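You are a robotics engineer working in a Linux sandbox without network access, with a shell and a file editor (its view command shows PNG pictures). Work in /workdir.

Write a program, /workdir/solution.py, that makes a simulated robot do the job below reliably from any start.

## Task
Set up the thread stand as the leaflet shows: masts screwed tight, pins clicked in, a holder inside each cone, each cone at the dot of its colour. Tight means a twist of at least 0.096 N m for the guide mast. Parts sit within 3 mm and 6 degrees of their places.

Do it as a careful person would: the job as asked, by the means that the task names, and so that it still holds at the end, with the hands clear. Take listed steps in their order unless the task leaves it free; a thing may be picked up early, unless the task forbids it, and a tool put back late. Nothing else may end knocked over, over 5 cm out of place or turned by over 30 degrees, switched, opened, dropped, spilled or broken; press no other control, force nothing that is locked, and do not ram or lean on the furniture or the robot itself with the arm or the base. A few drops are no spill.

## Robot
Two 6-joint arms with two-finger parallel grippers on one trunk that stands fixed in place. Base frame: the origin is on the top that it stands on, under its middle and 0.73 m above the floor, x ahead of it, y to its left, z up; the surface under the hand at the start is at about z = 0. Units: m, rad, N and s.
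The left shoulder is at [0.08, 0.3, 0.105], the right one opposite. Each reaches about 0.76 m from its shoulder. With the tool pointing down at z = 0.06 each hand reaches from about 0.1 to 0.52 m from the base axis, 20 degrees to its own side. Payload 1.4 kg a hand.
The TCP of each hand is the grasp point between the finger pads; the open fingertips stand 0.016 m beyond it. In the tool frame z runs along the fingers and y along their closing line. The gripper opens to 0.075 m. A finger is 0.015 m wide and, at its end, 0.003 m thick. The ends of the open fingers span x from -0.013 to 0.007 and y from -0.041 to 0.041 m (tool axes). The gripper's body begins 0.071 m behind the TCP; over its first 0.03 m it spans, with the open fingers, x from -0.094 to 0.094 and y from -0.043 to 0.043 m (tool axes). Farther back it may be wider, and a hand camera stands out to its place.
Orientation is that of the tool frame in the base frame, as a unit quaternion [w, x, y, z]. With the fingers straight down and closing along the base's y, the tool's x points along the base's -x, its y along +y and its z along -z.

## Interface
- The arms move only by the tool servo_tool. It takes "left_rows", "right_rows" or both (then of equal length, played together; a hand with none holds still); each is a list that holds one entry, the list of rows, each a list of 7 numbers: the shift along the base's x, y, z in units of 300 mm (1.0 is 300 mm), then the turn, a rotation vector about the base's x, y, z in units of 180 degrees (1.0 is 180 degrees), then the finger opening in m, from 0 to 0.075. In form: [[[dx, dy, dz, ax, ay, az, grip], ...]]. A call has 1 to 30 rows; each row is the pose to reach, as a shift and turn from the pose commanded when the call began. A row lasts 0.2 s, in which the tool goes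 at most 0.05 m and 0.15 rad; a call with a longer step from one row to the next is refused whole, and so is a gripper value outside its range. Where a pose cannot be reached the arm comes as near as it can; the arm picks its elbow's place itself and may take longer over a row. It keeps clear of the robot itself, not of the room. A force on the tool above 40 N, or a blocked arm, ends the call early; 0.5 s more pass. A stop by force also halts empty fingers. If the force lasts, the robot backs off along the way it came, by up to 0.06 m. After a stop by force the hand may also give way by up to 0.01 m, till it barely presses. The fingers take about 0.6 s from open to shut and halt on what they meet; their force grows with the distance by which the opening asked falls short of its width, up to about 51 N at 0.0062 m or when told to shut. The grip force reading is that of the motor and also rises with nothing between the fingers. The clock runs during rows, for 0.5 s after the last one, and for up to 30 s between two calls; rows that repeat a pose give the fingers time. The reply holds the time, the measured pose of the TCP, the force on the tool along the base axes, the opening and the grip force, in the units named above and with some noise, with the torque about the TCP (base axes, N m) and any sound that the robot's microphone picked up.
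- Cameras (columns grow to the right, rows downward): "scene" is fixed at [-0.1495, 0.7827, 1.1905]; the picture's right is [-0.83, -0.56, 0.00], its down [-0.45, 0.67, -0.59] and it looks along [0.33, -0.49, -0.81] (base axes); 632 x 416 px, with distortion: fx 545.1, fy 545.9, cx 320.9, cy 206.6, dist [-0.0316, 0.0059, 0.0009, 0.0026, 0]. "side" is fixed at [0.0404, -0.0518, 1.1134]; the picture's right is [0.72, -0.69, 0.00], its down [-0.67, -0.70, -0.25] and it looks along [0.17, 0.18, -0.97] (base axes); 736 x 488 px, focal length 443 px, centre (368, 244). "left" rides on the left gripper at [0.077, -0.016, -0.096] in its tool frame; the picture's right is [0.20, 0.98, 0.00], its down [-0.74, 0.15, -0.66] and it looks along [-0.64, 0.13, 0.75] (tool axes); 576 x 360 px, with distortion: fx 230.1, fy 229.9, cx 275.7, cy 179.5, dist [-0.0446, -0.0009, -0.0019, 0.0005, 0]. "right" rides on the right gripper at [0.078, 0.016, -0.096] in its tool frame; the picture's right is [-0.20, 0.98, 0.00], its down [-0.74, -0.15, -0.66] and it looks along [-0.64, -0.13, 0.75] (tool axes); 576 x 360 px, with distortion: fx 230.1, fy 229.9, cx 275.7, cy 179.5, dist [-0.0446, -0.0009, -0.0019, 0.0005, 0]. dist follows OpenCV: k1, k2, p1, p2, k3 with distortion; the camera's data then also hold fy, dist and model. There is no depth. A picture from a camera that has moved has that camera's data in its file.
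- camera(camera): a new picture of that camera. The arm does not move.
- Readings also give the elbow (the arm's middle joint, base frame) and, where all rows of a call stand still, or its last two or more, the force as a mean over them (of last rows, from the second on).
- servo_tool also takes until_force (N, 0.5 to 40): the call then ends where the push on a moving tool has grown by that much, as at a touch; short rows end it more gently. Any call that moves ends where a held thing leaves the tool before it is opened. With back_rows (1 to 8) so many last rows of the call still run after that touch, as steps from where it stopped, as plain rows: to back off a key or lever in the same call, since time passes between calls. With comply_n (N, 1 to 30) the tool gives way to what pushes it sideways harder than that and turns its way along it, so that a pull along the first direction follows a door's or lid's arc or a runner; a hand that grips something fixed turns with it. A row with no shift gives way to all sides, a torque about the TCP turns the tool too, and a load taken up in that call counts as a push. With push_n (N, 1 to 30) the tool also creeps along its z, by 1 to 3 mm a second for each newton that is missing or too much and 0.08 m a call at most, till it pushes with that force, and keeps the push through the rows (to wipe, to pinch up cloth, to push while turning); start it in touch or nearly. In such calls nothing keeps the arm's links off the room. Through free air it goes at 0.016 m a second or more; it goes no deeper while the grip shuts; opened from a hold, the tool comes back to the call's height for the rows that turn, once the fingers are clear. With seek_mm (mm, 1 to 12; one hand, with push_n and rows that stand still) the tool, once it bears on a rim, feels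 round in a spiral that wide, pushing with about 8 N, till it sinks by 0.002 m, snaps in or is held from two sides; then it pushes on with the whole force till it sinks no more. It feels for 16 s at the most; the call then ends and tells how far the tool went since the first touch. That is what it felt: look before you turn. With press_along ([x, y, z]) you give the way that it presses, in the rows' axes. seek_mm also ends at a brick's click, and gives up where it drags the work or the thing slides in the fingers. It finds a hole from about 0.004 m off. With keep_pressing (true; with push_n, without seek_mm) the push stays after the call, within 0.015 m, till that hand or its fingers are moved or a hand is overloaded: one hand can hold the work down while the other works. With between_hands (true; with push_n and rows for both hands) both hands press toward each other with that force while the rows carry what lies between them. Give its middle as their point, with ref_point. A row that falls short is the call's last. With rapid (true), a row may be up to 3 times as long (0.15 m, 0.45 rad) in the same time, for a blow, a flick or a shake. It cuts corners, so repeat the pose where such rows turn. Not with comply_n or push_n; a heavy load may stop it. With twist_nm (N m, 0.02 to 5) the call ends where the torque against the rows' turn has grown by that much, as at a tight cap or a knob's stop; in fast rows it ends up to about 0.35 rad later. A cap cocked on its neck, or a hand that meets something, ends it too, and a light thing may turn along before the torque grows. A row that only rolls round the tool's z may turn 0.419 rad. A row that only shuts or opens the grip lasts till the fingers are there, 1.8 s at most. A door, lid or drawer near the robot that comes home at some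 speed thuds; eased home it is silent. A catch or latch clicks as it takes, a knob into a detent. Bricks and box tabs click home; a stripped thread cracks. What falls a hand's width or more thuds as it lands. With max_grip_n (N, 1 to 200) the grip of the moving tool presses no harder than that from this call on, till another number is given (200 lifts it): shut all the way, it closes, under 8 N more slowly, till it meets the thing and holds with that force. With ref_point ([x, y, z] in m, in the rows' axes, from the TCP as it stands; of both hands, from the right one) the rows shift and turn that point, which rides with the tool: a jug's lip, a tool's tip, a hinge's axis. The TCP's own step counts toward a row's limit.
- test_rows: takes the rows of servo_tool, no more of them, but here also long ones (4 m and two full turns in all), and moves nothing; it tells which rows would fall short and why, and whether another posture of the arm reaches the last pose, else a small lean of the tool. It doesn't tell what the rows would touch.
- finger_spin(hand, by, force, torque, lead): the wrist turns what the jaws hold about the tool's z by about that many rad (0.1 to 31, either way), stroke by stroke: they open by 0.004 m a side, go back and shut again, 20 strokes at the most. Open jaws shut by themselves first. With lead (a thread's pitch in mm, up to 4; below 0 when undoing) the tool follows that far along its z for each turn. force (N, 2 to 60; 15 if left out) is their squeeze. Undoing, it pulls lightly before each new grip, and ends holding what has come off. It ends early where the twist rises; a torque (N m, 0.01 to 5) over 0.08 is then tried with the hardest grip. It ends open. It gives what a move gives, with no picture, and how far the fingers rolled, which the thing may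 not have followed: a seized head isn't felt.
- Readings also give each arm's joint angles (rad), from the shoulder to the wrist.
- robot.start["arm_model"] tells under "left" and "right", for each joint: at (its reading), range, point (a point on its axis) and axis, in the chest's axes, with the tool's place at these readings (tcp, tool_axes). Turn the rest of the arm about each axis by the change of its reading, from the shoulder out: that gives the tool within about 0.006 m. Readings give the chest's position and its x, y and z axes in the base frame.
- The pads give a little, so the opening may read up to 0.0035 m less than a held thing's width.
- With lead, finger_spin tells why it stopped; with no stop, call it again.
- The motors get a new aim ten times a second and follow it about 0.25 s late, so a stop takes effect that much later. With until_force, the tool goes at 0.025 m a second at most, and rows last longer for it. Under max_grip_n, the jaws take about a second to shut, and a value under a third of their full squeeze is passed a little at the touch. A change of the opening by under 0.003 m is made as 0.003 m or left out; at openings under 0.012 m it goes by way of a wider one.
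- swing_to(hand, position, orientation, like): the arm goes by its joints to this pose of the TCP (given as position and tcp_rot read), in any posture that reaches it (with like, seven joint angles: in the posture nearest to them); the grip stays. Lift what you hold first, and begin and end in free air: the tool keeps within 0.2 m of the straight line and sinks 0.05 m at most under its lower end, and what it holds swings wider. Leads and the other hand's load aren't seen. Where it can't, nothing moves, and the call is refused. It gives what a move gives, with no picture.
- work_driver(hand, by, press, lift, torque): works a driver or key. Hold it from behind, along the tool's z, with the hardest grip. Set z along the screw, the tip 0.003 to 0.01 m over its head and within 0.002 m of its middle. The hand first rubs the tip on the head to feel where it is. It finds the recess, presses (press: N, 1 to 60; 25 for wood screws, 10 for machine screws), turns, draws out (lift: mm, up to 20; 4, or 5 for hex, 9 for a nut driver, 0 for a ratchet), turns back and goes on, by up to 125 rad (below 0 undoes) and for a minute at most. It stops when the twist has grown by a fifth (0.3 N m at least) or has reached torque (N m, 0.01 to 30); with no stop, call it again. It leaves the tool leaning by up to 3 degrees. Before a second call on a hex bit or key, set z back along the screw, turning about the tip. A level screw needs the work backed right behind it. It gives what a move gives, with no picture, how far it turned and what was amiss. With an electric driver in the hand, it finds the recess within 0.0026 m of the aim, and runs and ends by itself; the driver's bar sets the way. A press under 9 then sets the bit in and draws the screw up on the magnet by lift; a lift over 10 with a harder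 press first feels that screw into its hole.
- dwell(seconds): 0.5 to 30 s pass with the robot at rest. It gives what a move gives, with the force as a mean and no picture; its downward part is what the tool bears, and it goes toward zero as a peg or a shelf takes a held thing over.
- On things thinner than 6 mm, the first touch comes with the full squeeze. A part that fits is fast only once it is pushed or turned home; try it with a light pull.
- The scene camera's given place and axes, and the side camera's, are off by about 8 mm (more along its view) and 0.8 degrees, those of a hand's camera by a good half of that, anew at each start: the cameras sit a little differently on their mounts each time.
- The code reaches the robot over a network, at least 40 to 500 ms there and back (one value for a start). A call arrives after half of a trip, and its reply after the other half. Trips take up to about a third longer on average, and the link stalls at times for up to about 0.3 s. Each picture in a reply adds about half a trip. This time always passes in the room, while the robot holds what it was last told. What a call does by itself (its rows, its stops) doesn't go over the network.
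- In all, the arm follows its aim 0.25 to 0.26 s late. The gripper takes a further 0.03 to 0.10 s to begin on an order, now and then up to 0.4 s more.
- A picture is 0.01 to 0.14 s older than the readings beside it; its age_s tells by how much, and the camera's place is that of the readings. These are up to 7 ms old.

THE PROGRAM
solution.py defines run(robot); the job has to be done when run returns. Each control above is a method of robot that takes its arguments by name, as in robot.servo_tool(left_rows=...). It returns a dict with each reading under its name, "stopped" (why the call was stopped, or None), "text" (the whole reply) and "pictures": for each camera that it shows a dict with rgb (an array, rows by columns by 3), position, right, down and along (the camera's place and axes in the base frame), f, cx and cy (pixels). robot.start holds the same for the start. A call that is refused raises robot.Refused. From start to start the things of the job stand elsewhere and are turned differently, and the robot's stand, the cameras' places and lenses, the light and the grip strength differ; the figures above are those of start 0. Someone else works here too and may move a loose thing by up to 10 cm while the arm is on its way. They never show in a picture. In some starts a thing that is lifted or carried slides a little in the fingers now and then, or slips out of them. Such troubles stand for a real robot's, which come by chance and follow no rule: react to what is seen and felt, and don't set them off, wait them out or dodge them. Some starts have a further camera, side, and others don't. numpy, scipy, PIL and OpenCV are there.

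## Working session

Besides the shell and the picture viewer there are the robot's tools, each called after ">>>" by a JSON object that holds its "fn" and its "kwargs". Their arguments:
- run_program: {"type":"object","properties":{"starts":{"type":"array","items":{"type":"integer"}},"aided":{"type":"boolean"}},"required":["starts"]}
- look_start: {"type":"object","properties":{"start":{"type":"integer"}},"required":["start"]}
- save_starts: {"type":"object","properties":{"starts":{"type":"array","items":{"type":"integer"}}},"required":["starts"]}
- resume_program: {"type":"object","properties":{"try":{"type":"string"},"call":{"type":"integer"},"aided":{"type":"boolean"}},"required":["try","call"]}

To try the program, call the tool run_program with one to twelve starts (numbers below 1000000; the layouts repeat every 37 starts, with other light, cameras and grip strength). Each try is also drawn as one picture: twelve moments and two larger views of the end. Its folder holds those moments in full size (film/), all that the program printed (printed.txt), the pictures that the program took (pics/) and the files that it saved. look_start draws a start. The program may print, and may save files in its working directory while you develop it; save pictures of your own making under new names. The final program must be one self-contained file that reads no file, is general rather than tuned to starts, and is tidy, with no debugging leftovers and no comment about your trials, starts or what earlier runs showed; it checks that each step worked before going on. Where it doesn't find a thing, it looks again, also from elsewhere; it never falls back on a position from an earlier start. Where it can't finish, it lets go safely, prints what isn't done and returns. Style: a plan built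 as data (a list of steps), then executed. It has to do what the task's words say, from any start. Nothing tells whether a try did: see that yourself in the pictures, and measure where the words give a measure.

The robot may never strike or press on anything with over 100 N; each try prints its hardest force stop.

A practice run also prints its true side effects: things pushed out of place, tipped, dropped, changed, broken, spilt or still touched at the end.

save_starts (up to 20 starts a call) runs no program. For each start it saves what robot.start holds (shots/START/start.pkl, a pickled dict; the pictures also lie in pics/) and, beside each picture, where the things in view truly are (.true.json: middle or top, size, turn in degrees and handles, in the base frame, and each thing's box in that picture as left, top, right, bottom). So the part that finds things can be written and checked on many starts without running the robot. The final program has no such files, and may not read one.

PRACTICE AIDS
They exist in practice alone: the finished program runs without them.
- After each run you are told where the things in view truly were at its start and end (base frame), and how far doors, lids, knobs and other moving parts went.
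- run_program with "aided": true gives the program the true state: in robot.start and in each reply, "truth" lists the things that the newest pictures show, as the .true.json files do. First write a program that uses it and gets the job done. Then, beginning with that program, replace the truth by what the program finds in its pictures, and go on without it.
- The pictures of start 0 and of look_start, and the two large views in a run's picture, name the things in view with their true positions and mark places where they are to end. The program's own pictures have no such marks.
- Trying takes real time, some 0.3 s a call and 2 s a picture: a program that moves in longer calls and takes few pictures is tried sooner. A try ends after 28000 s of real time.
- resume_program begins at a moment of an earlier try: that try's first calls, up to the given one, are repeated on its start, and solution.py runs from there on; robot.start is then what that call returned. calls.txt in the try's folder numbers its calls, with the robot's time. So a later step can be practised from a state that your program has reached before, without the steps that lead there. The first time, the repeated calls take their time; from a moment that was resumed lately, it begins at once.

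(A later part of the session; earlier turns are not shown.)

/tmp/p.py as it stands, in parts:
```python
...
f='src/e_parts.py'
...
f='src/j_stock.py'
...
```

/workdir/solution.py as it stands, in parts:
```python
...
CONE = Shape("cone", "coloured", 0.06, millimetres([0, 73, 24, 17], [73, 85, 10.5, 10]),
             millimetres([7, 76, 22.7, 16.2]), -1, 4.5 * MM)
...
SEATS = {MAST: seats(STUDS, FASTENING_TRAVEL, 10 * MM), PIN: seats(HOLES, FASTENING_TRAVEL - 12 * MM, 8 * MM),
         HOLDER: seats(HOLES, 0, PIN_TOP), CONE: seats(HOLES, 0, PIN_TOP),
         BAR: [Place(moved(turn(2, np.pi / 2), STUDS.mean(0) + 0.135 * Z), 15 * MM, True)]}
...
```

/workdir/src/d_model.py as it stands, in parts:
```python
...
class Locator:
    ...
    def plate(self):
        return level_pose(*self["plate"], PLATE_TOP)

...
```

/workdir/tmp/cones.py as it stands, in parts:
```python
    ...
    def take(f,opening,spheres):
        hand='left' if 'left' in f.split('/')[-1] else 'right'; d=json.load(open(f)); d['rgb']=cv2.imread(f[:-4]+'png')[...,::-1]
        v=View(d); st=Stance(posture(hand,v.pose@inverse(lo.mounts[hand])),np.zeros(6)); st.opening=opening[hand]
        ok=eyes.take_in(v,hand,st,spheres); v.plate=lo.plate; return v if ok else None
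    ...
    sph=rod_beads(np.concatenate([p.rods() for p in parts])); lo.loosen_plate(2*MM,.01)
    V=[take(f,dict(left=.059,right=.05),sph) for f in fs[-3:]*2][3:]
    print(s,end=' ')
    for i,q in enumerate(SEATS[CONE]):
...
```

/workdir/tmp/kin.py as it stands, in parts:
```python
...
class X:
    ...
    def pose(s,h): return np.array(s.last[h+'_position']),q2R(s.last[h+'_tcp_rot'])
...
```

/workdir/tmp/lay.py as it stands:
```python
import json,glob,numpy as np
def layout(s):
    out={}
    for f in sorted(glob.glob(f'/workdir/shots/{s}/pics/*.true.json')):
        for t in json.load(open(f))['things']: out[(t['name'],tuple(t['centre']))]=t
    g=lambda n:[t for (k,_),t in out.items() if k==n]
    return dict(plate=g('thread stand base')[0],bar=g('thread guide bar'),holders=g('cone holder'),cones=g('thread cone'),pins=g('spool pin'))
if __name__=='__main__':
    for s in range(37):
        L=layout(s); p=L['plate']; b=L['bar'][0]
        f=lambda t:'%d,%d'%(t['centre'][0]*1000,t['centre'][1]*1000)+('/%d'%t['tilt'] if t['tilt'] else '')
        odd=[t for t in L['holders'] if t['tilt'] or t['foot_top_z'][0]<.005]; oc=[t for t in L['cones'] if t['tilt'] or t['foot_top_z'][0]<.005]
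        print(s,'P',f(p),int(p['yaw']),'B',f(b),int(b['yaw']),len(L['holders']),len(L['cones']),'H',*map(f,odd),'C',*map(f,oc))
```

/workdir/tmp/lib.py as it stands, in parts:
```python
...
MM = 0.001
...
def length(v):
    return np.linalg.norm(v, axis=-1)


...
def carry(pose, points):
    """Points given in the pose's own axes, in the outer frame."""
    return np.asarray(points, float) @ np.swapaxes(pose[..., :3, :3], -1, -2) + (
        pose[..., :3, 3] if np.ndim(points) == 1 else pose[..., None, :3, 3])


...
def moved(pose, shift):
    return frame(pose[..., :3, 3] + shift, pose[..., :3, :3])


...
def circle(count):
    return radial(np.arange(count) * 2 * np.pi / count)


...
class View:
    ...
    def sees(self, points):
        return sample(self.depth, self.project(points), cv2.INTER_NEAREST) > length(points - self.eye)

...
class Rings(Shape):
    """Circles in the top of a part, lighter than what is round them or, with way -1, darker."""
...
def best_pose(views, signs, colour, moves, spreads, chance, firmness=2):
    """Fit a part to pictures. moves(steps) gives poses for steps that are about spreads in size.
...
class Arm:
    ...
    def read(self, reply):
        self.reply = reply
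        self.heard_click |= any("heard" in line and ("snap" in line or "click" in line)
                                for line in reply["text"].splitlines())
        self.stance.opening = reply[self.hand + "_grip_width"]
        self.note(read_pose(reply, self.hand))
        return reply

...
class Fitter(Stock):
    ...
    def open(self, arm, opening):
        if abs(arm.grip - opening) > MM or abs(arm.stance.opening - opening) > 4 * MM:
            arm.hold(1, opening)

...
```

View /workdir/runs/043_start322/film.png

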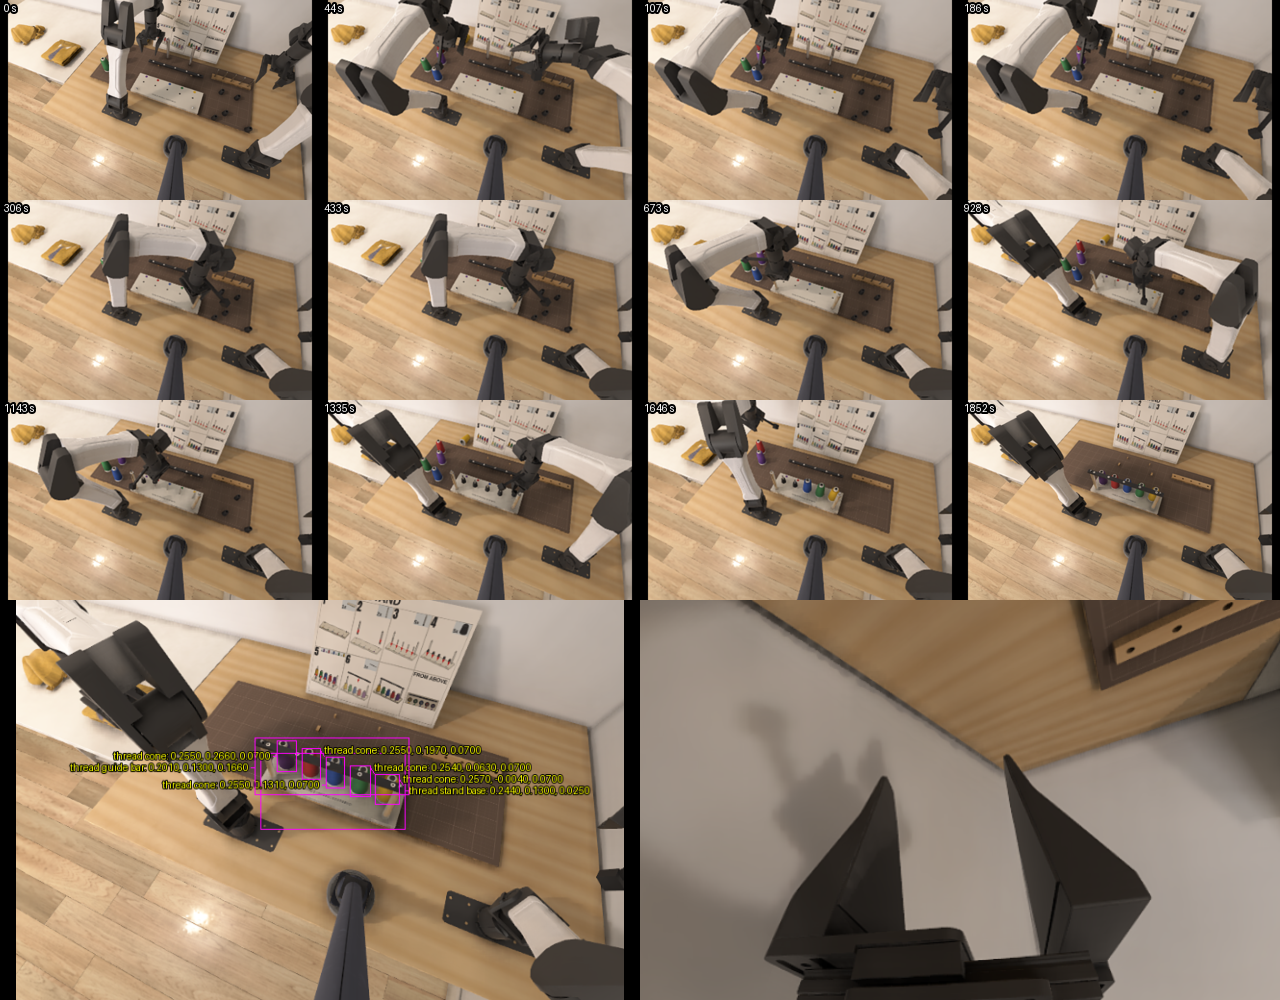

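```bash
cd /workdir; grep -n "SEATS" solution.py | head -8; sed -n "$(grep -n '^SEATS' solution.py | cut -d: -f1),+10p" solution.py; cd tmp; cat > chk322.py <<'E'
from dv import *
base=np.array([.244,.130]); a=np.radians(90); R=np.array([[np.cos(a),-np.sin(a)],[np.sin(a),np.cos(a)]])
true=np.array([[.255,.266],[.255,.197],[.255,.131],[.254,.063],[.257,-.004]])
for i,q in enumerate(SEATS[CONE]):
    p=base+R@q.pose[:2,3]; j=np.argmin(np.linalg.norm(true-p,axis=1)); print(i,q.pose[:3,3],p.round(4),((true[j]-p)*1000).round(1),round(np.linalg.norm(true[j]-p)*1000,1))
E
python3 chk322.py; cat pm.py
```

```text
1045:SEATS = {MAST: seats(STUDS, FASTENING_TRAVEL, 10 * MM), PIN: seats(HOLES, FASTENING_TRAVEL - 12 * MM, 8 * MM),
1964:        return [seat for seat in SEATS[shape]
2363:                 for seat in SEATS.get(shape, ())]
2801:            self.order[shape] = sorted(SEATS[shape], key=lambda seat: -length(seat.now(self.locator)[:3, 3] - supply))
2810:            return all(self.in_place(MAST, stud) for stud in SEATS[MAST])
2812:        return not under or self.in_place(under, SEATS[under][SEATS[shape].index(seat)])
2815:        colour = self.eyes.dot_colours[SEATS[CONE].index(seat)] if shape is CONE else None
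2952:        *(Step(f"{words} ({rank + 1} of {len(SEATS[shape])})", Job.install, (shape, rank))
SEATS = {MAST: seats(STUDS, FASTENING_TRAVEL, 10 * MM), PIN: seats(HOLES, FASTENING_TRAVEL - 12 * MM, 8 * MM),
         HOLDER: seats(HOLES, 0, PIN_TOP), CONE: seats(HOLES, 0, PIN_TOP),
         BAR: [Place(moved(turn(2, np.pi / 2), STUDS.mean(0) + 0.135 * Z), 15 * MM, True)]}


@dataclass(eq=False)
class Part:
    """mouth: how far it has to rise to come free. seat: its Place on the plate, and local its pose there.

    fallen: it may have come to rest in any way. propped: it rests on or against other things.
    origin: the Place where it was first found.
0 [-0.  -0.1  0. ] [0.4 0.1] [-125.    12.9] 125.7
1 [-0.  -0.1  0. ] [0.3 0.1] [-57.   12.9] 58.4
2 [-0.  0.  0.] [0.2 0.1] [11.  12.9] 17.0
3 [-0.   0.1  0. ] [0.2 0.1] [79.  12.9] 80.0
4 [-0.   0.1  0. ] [0.1 0.1] [147.   12.9] 147.6
# montage of a run's pictures: pm.py RUN_startS first_call last_call [every] [scale]
import sys,glob,cv2,numpy as np
run,a,b=sys.argv[1],int(sys.argv[2]),int(sys.argv[3]); ev=int(sys.argv[4]) if len(sys.argv)>4 else 1; sc=float(sys.argv[5]) if len(sys.argv)>5 else .55
num=lambda f:int(f.split('/')[-1].split('_')[0])
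fs=[f for f in sorted(glob.glob(f'/workdir/runs/{run}/pics/*.png'),key=num) if a<=num(f)<=b][::ev]
ims=[]
for f in fs:
    im=cv2.resize(cv2.imread(f),(int(576*sc),int(360*sc)),interpolation=cv2.INTER_AREA); cv2.putText(im,f.split('/')[-1][:-4],(3,14),0,.5,(0,255,255),1); ims.append(im)
c=int(1400/(576*sc))
while len(ims)%c: ims.append(ims[0]*0)
cv2.imwrite('/workdir/tmp/m.png',np.vstack([np.hstack(ims[i:i+c]) for i in range(0,len(ims),c)])); print(len(fs))
```

```bash
cd /workdir/tmp; sed -i 's/np.radians(90)/np.radians(0)/' chk322.py; sed -i 's/^from dv import \*/from dv import *\nnp.set_printoptions(precision=4)/' chk322.py; python3 chk322.py; python3 pm.py 043_start322 893 899 1 1.2
```

```text
0 [-0.0119 -0.136   0.    ] [ 0.2321 -0.006 ] [24.9  2. ] 25.0
1 [-0.0119 -0.068   0.    ] [0.2321 0.062 ] [21.9  1. ] 21.9
2 [-0.0119  0.      0.    ] [0.2321 0.13  ] [22.9  1. ] 22.9
3 [-0.0119  0.068   0.    ] [0.2321 0.198 ] [22.9 -1. ] 22.9
4 [-0.0119  0.136   0.    ] [0.2321 0.266 ] [22.9  0. ] 22.9
4
```

View /workdir/tmp/m.png

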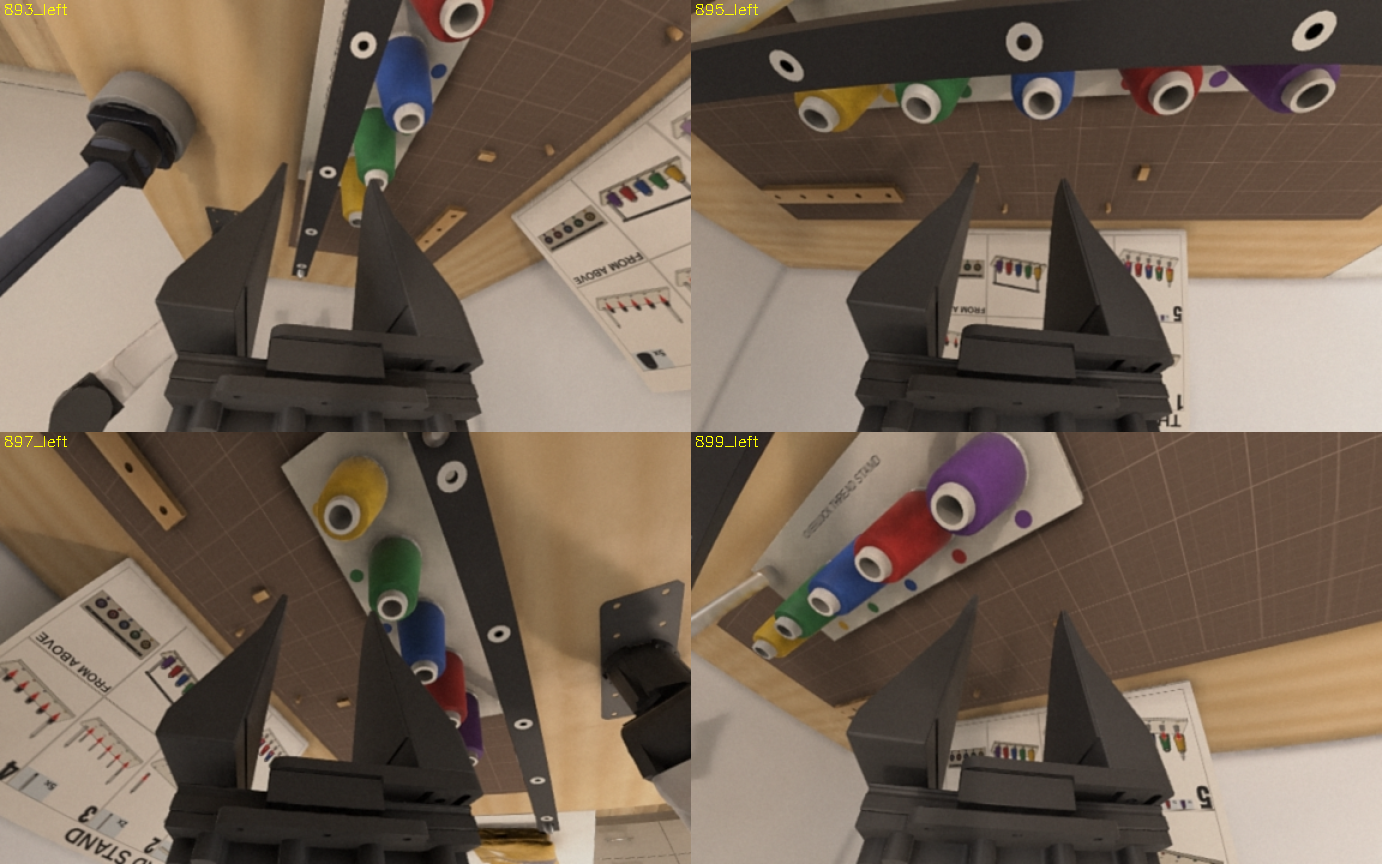

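```bash
cd /workdir/tmp; sed -i 's/np.radians(0)/np.radians(180)/' chk322.py; python3 chk322.py
python3 - <<'E'
s=open('/workdir/tmp/cones.py').read()
s=s.replace("V=[take(f,dict(left=.059,right=.05),sph) for f in fs[-3:]*2][3:]","N=6; names=fs[-N:]; V=[take(f,dict(left=.059,right=.05),sph) for f in names*2][N:]")
i=s.index("    print(s,end=' ')")
s=s[:i]+'''    for f,v in zip(names,V):
        if not v: print(f.split('/')[-1],'no lock'); continue
        print(f.split('/')[-1],'met',round(v.plate_met),end=' ')
        for i,q in enumerate(SEATS[CONE]):
            T=v.plate@q.pose; top=carry(T,Z*.085); d=v.eye-top
            if not v.sees(carry(T,circle(8)*.007+Z*.085)).all(): print('| -',end=' '); continue
            pose,m=best_pose([v],(Rings([Z*.085],7*MM,-1),),None,lambda st: moved(T,st@np.array([X,Y])),[2*MM]*2,ch,0.5)
            o=(pose-T)[:2,3]*1000; print(f'| {o[0]:.1f},{o[1]:.1f} m{m:.0f} s{d[2]/length(d):.2f}',end=' ')
        print()
'''
open('/workdir/tmp/cones1.py','w').write(s)
E
python3 cones1.py 043_start322
```

```text
0 [-0.0119 -0.136   0.    ] [0.2559 0.266 ] [-0.9  0. ] 0.9
1 [-0.0119 -0.068   0.    ] [0.2559 0.198 ] [-0.9 -1. ] 1.3
2 [-0.0119  0.      0.    ] [0.2559 0.13  ] [-0.9  1. ] 1.3
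3 [-0.0119  0.068   0.    ] [0.2559 0.062 ] [-1.9  1. ] 2.1
4 [-0.0119  0.136   0.    ] [ 0.2559 -0.006 ] [1.1 2. ] 2.3
879_left.json met 75 | - | - | -0.6,1.4 m25 s0.79 | - | 2.2,2.4 m-6 s0.55 
888_left.json met 69 | - | -0.8,-0.1 m22 s0.87 | -0.6,1.6 m23 s0.73 | - | 4.4,-1.0 m-5 s0.48 
893_left.json met 77 | - | -0.6,0.3 m20 s0.89 | -0.3,2.1 m21 s0.77 | - | 1.1,3.2 m5 s0.53 
895_left.json met 49 | -1.6,-0.2 m28 s0.65 | -1.4,-0.1 m33 s0.78 | -1.0,2.1 m30 s0.84 | -1.9,3.1 m26 s0.75 | 0.4,4.3 m22 s0.61 
897_left.json met 49 | - | - | - | - | -0.1,1.9 m32 s0.95 
899_left.json met 185 | -1.0,0.3 m31 s0.86 | -1.1,-0.5 m21 s0.67 | -0.9,1.5 m15 s0.52 | -2.3,1.6 m13 s0.42 | -0.0,1.5 m8 s0.35 
```

```bash
cd /workdir/tmp; cat > ends.py <<'E'
import glob,cv2,numpy as np,sys
num=lambda f:int(f.split('/')[-1].split('_')[0])
runs=sorted(glob.glob('/workdir/runs/043_start*'))
for part in (0,1):
    rows=[]
    for run in runs[part*6:part*6+6]:
        fs=sorted(glob.glob(run+'/pics/*.png'),key=num)[-3:]
        ims=[]
        for f in fs:
            im=cv2.resize(cv2.imread(f),(490,306),interpolation=cv2.INTER_AREA)[:250]
            cv2.putText(im,run[-3:]+' '+f.split('/')[-1][:-4],(3,14),0,.5,(0,255,255),1); ims.append(im)
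        rows.append(np.hstack(ims))
    cv2.imwrite(f'/workdir/tmp/ends{part}.png',np.vstack(rows))
E
python3 ends.py; ls ../runs/043_start316/film; ls ../runs/043_start316/pics/*.png | wc -l; tail -1 ../runs/043_start316/calls.txt; ls ../runs/043_start316/pics/ | sort -n | tail -1
```

```text
00_0s.png
01_45s.png
02_113s.png
03_179s.png
04_261s.png
05_365s.png
06_566s.png
07_779s.png
08_968s.png
09_1136s.png
10_1400s.png
11_1552s.png
149
814 1552.3 s servo_tool
870_left.png
```

View /workdir/tmp/ends0.png

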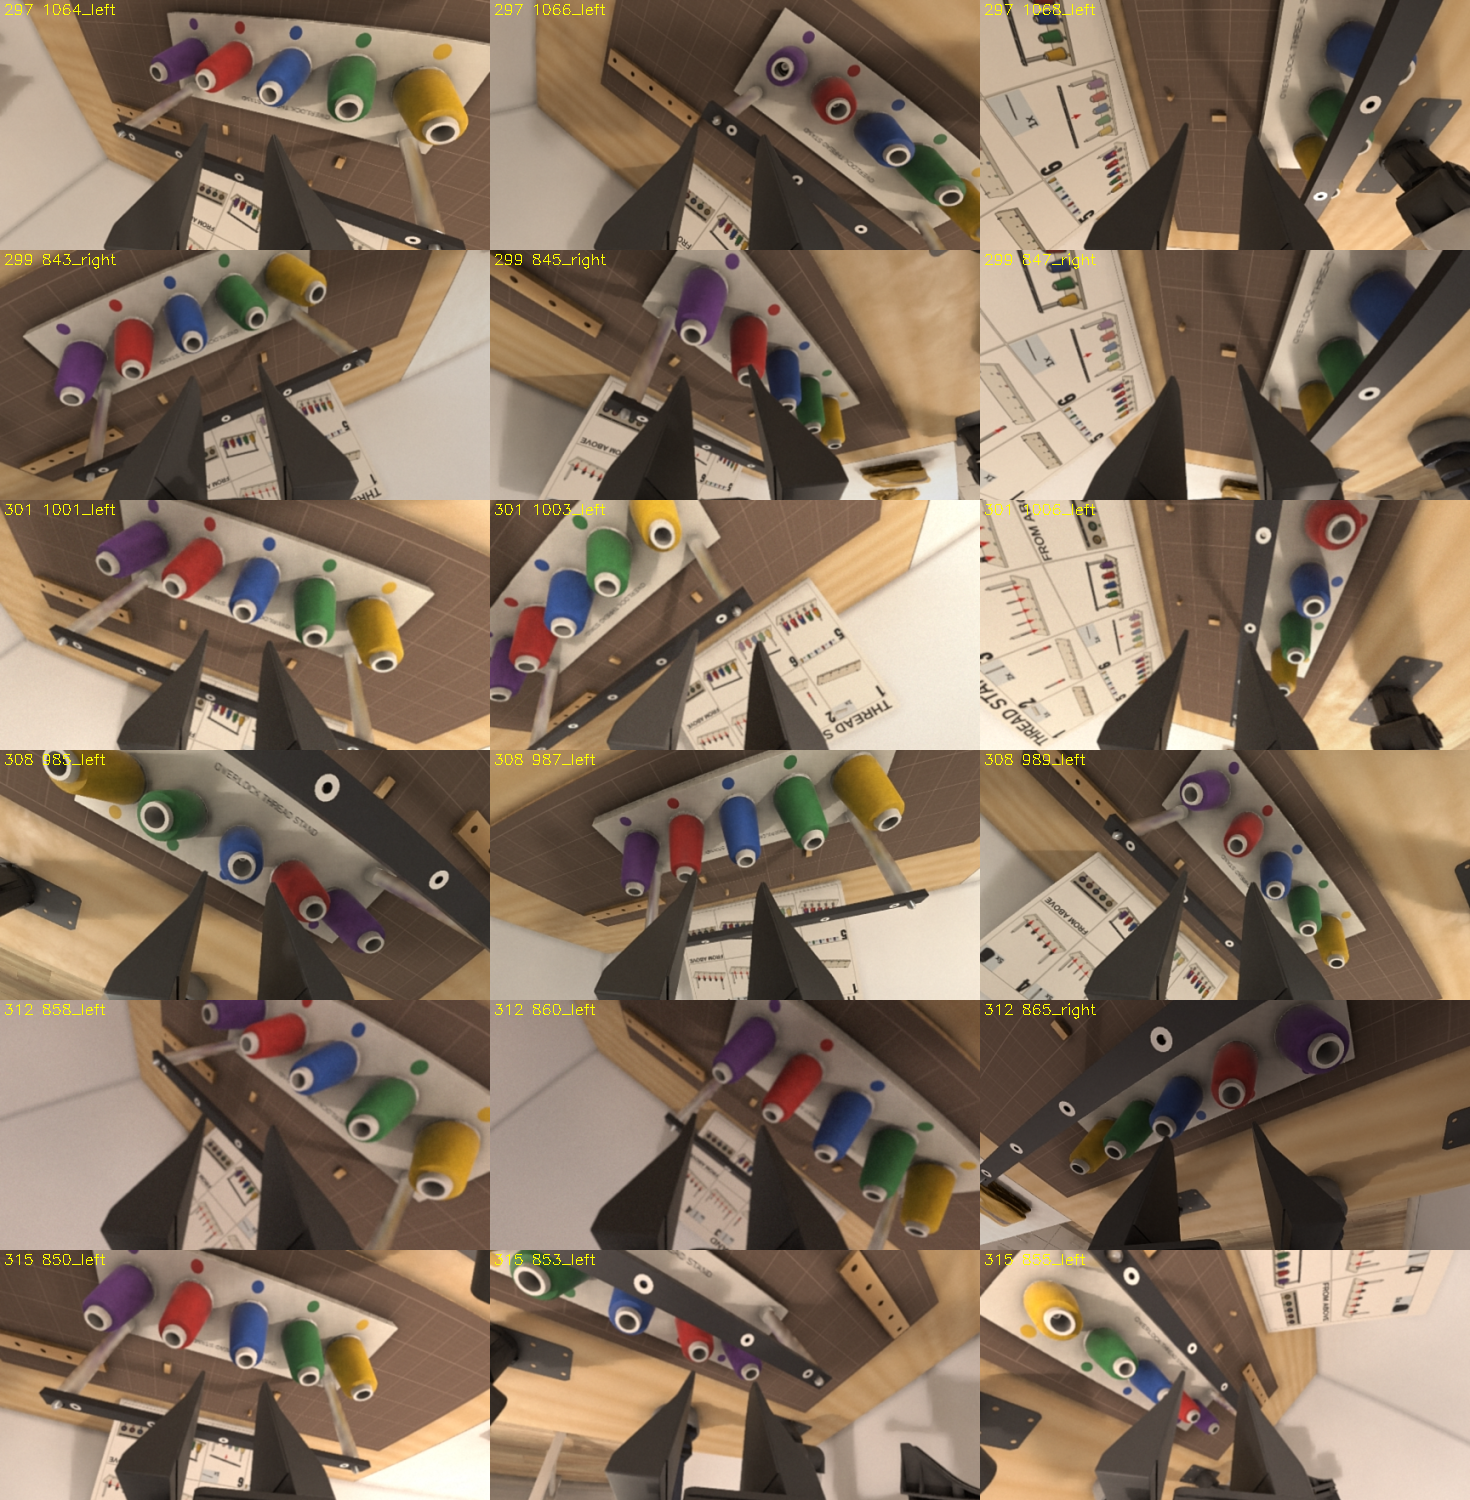

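View /workdir/tmp/ends1.png

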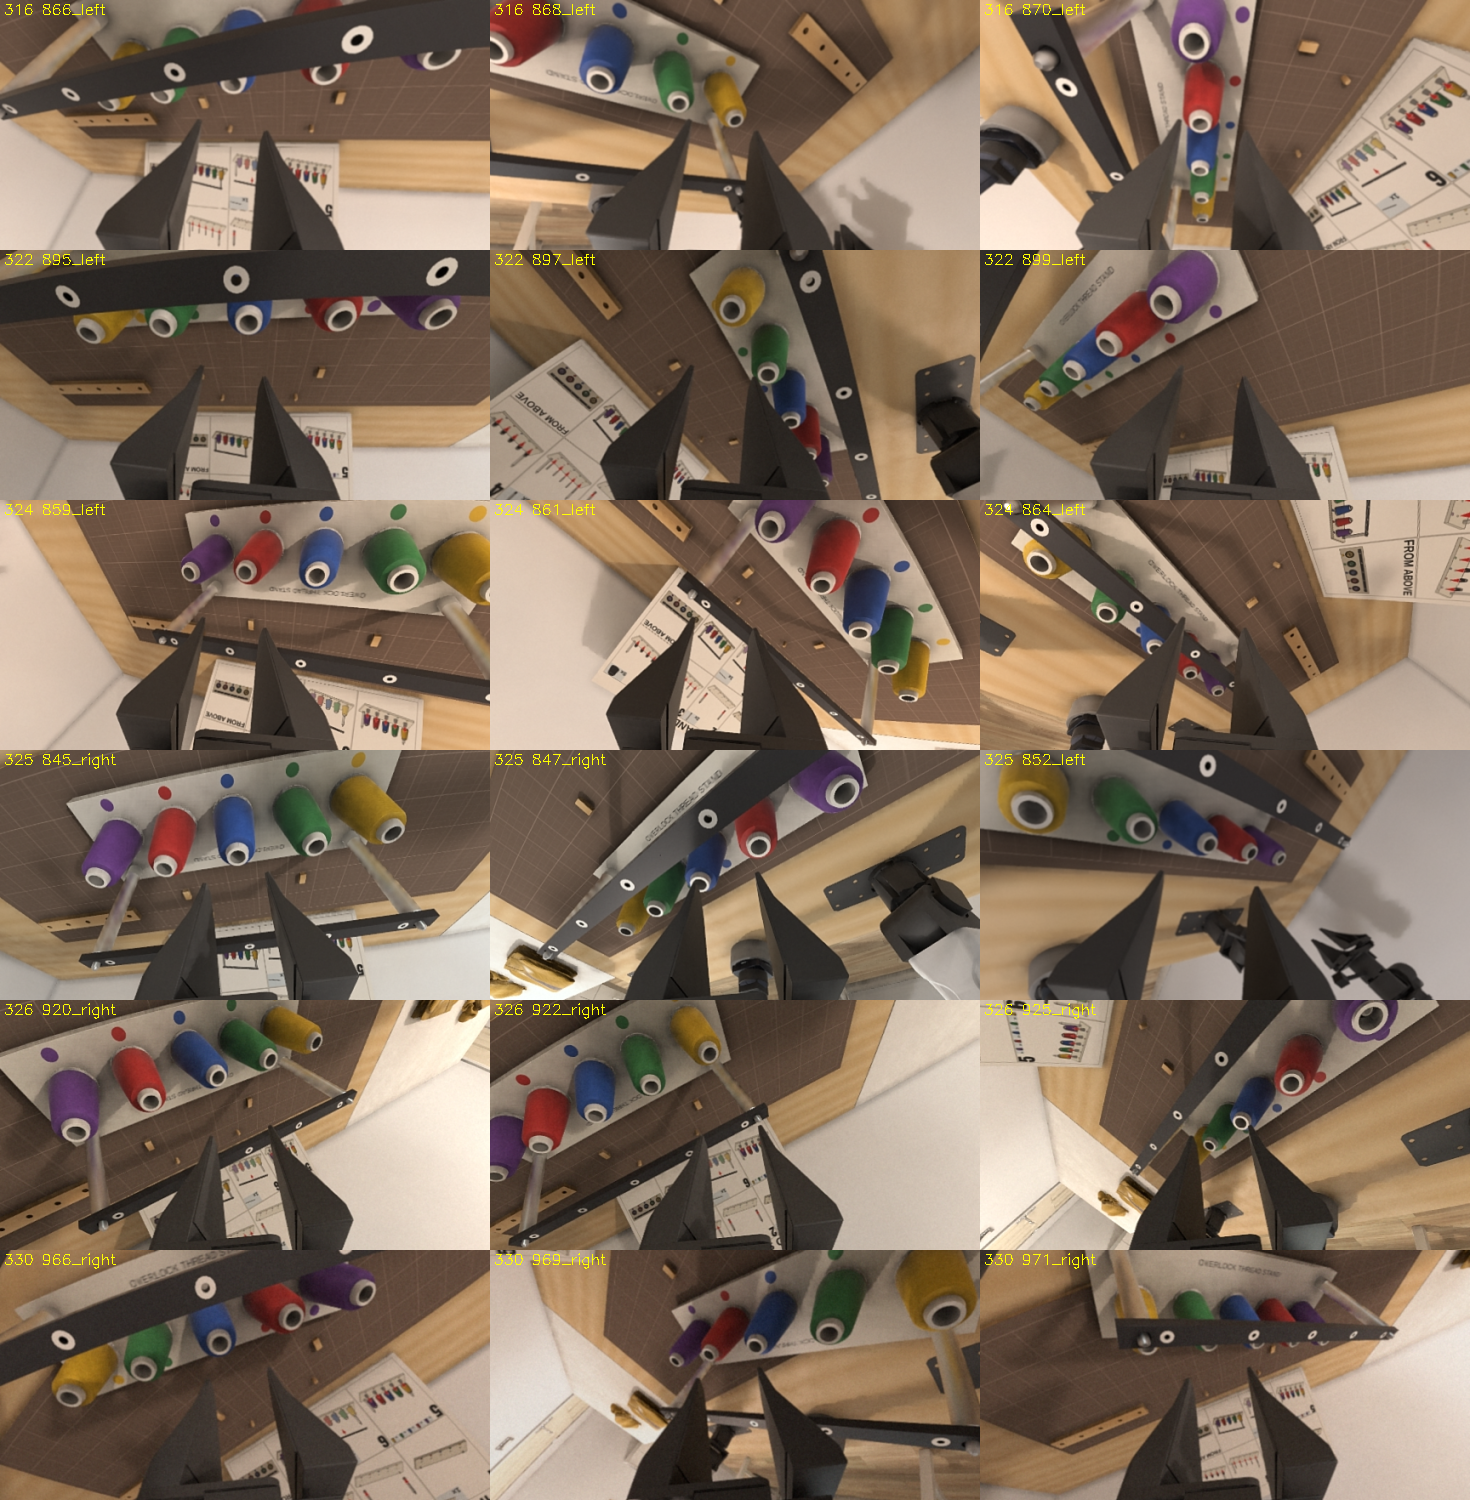

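```bash
cd /workdir/tmp; for s in 301 308 316 324; do (python3 cones1.py 043_start$s > /tmp/c1_$s.txt &) ; done; sleep 25; for s in 301 308 316 324; do echo == $s; cat /tmp/c1_$s.txt; done; python3 pm.py 043_start316 690 790 1 0.45
```

```text
== 301
== 308
== 316
== 324
24
```

View /workdir/tmp/m.png

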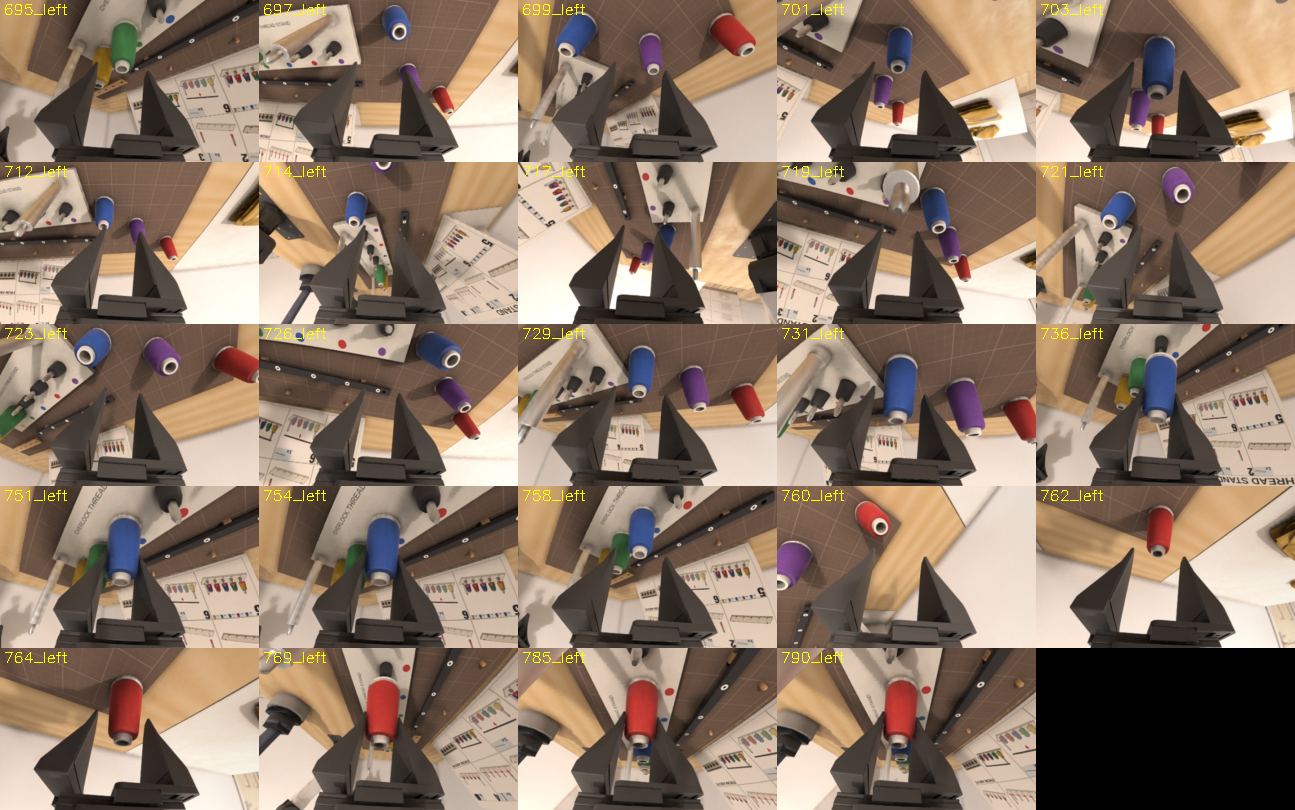

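```bash
sleep 45; pgrep -fc cones1.py; for s in 301 308 316 324; do echo == $s; cat /tmp/c1_$s.txt; done
```

```text
0
== 301
987_left.json met 38 | - | -0.9,1.0 m17 s0.60 | -0.7,1.5 m23 s0.76 | - | - 
995_left.json met 64 | - | -1.1,1.1 m18 s0.49 | -1.0,1.4 m23 s0.65 | - | - 
999_left.json met 47 | - | -1.3,1.1 m16 s0.54 | -1.1,1.6 m21 s0.69 | - | - 
1001_left.json met 124 | -0.5,-0.6 m19 s0.62 | -1.5,1.1 m21 s0.74 | -1.3,1.7 m20 s0.81 | -1.9,0.7 m23 s0.77 | -2.0,-0.6 m23 s0.67 
1003_left.json met 124 | - | -1.7,1.6 m14 s0.60 | -1.4,1.8 m16 s0.72 | -1.9,0.6 m21 s0.85 | -2.0,-1.1 m26 s0.94 
1006_left.json met 98 | - | -1.6,1.1 m26 s0.97 | -1.5,1.8 m25 s0.89 | -2.1,0.7 m19 s0.77 | - 
== 308
966_left.json met 35 | - | -1.4,-0.1 m23 s0.61 | -0.5,0.2 m29 s0.77 | - | - 
979_left.json met 37 | - | - | -0.6,-0.1 m34 s0.71 | - | - 
983_left.json met 33 | - | -1.0,-0.2 m22 s0.59 | -0.3,1.1 m30 s0.74 | - | - 
985_left.json met 78 | -0.9,-0.9 m26 s0.66 | - | -1.2,-0.1 m38 s0.97 | -1.7,-0.2 m41 s0.93 | - 
987_left.json met 104 | -1.0,-0.5 m18 s0.53 | - | -0.6,1.0 m22 s0.65 | -1.4,1.1 m24 s0.63 | -2.6,0.9 m21 s0.56 
989_left.json met 138 | -0.4,-0.4 m27 s0.93 | -1.4,0.1 m27 s0.94 | - | - | - 
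== 316
852_left.json met 74 | - | - | -1.0,1.2 m20 s0.80 | - | 0.2,9.0 m-6 s0.54 
860_left.json met 66 | - | - | -1.1,1.4 m20 s0.72 | - | -2.5,0.2 m-6 s0.46 
864_left.json met 74 | - | - | -0.7,1.7 m20 s0.76 | - | 0.3,1.2 m3 s0.51 
866_left.json met 8 | -1.5,0.3 m16 s0.71 | 1.5,2.5 m20 s0.80 | -0.4,1.9 m8 s0.77 | 0.1,1.8 m7 s0.64 | -0.8,1.7 m5 s0.52 
868_left.json met 101 | - | - | -0.7,0.9 m28 s0.87 | -0.0,1.0 m21 s0.84 | -0.6,0.7 m20 s0.74 
870_left.json met 178 | -1.6,0.3 m31 s0.94 | 0.8,2.1 m20 s0.76 | -1.1,1.8 m11 s0.59 | - | - 
== 324
844_left.json met 34 | - | -1.1,0.2 m22 s0.62 | -0.5,0.7 m27 s0.77 | - | - 
852_left.json met 35 | - | - | -0.9,0.6 m28 s0.70 | - | - 
857_left.json met 39 | - | -1.3,0.5 m22 s0.58 | -0.7,0.8 m26 s0.73 | - | - 
859_left.json met 156 | 0.6,0.7 m24 s0.77 | -1.5,0.1 m25 s0.88 | -1.1,0.8 m30 s0.93 | -0.8,0.1 m30 s0.89 | - 
861_left.json met 137 | 0.7,0.5 m30 s0.87 | -1.5,0.3 m30 s0.79 | -1.1,1.1 m24 s0.67 | -0.7,0.3 m20 s0.56 | 0.9,-0.3 m16 s0.47 
864_left.json met 37 | - | -1.6,0.3 m20 s0.69 | - | -0.6,0.6 m27 s0.85 | 1.4,-0.4 m28 s0.86 
```

```bash
cd /workdir
cmp solution.py runs/043_start330/solution.py && echo "solution.py is the file that was tried"; python3 -m py_compile solution.py && echo compiles
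```

```text
solution.py is the file that was tried
compiles
```

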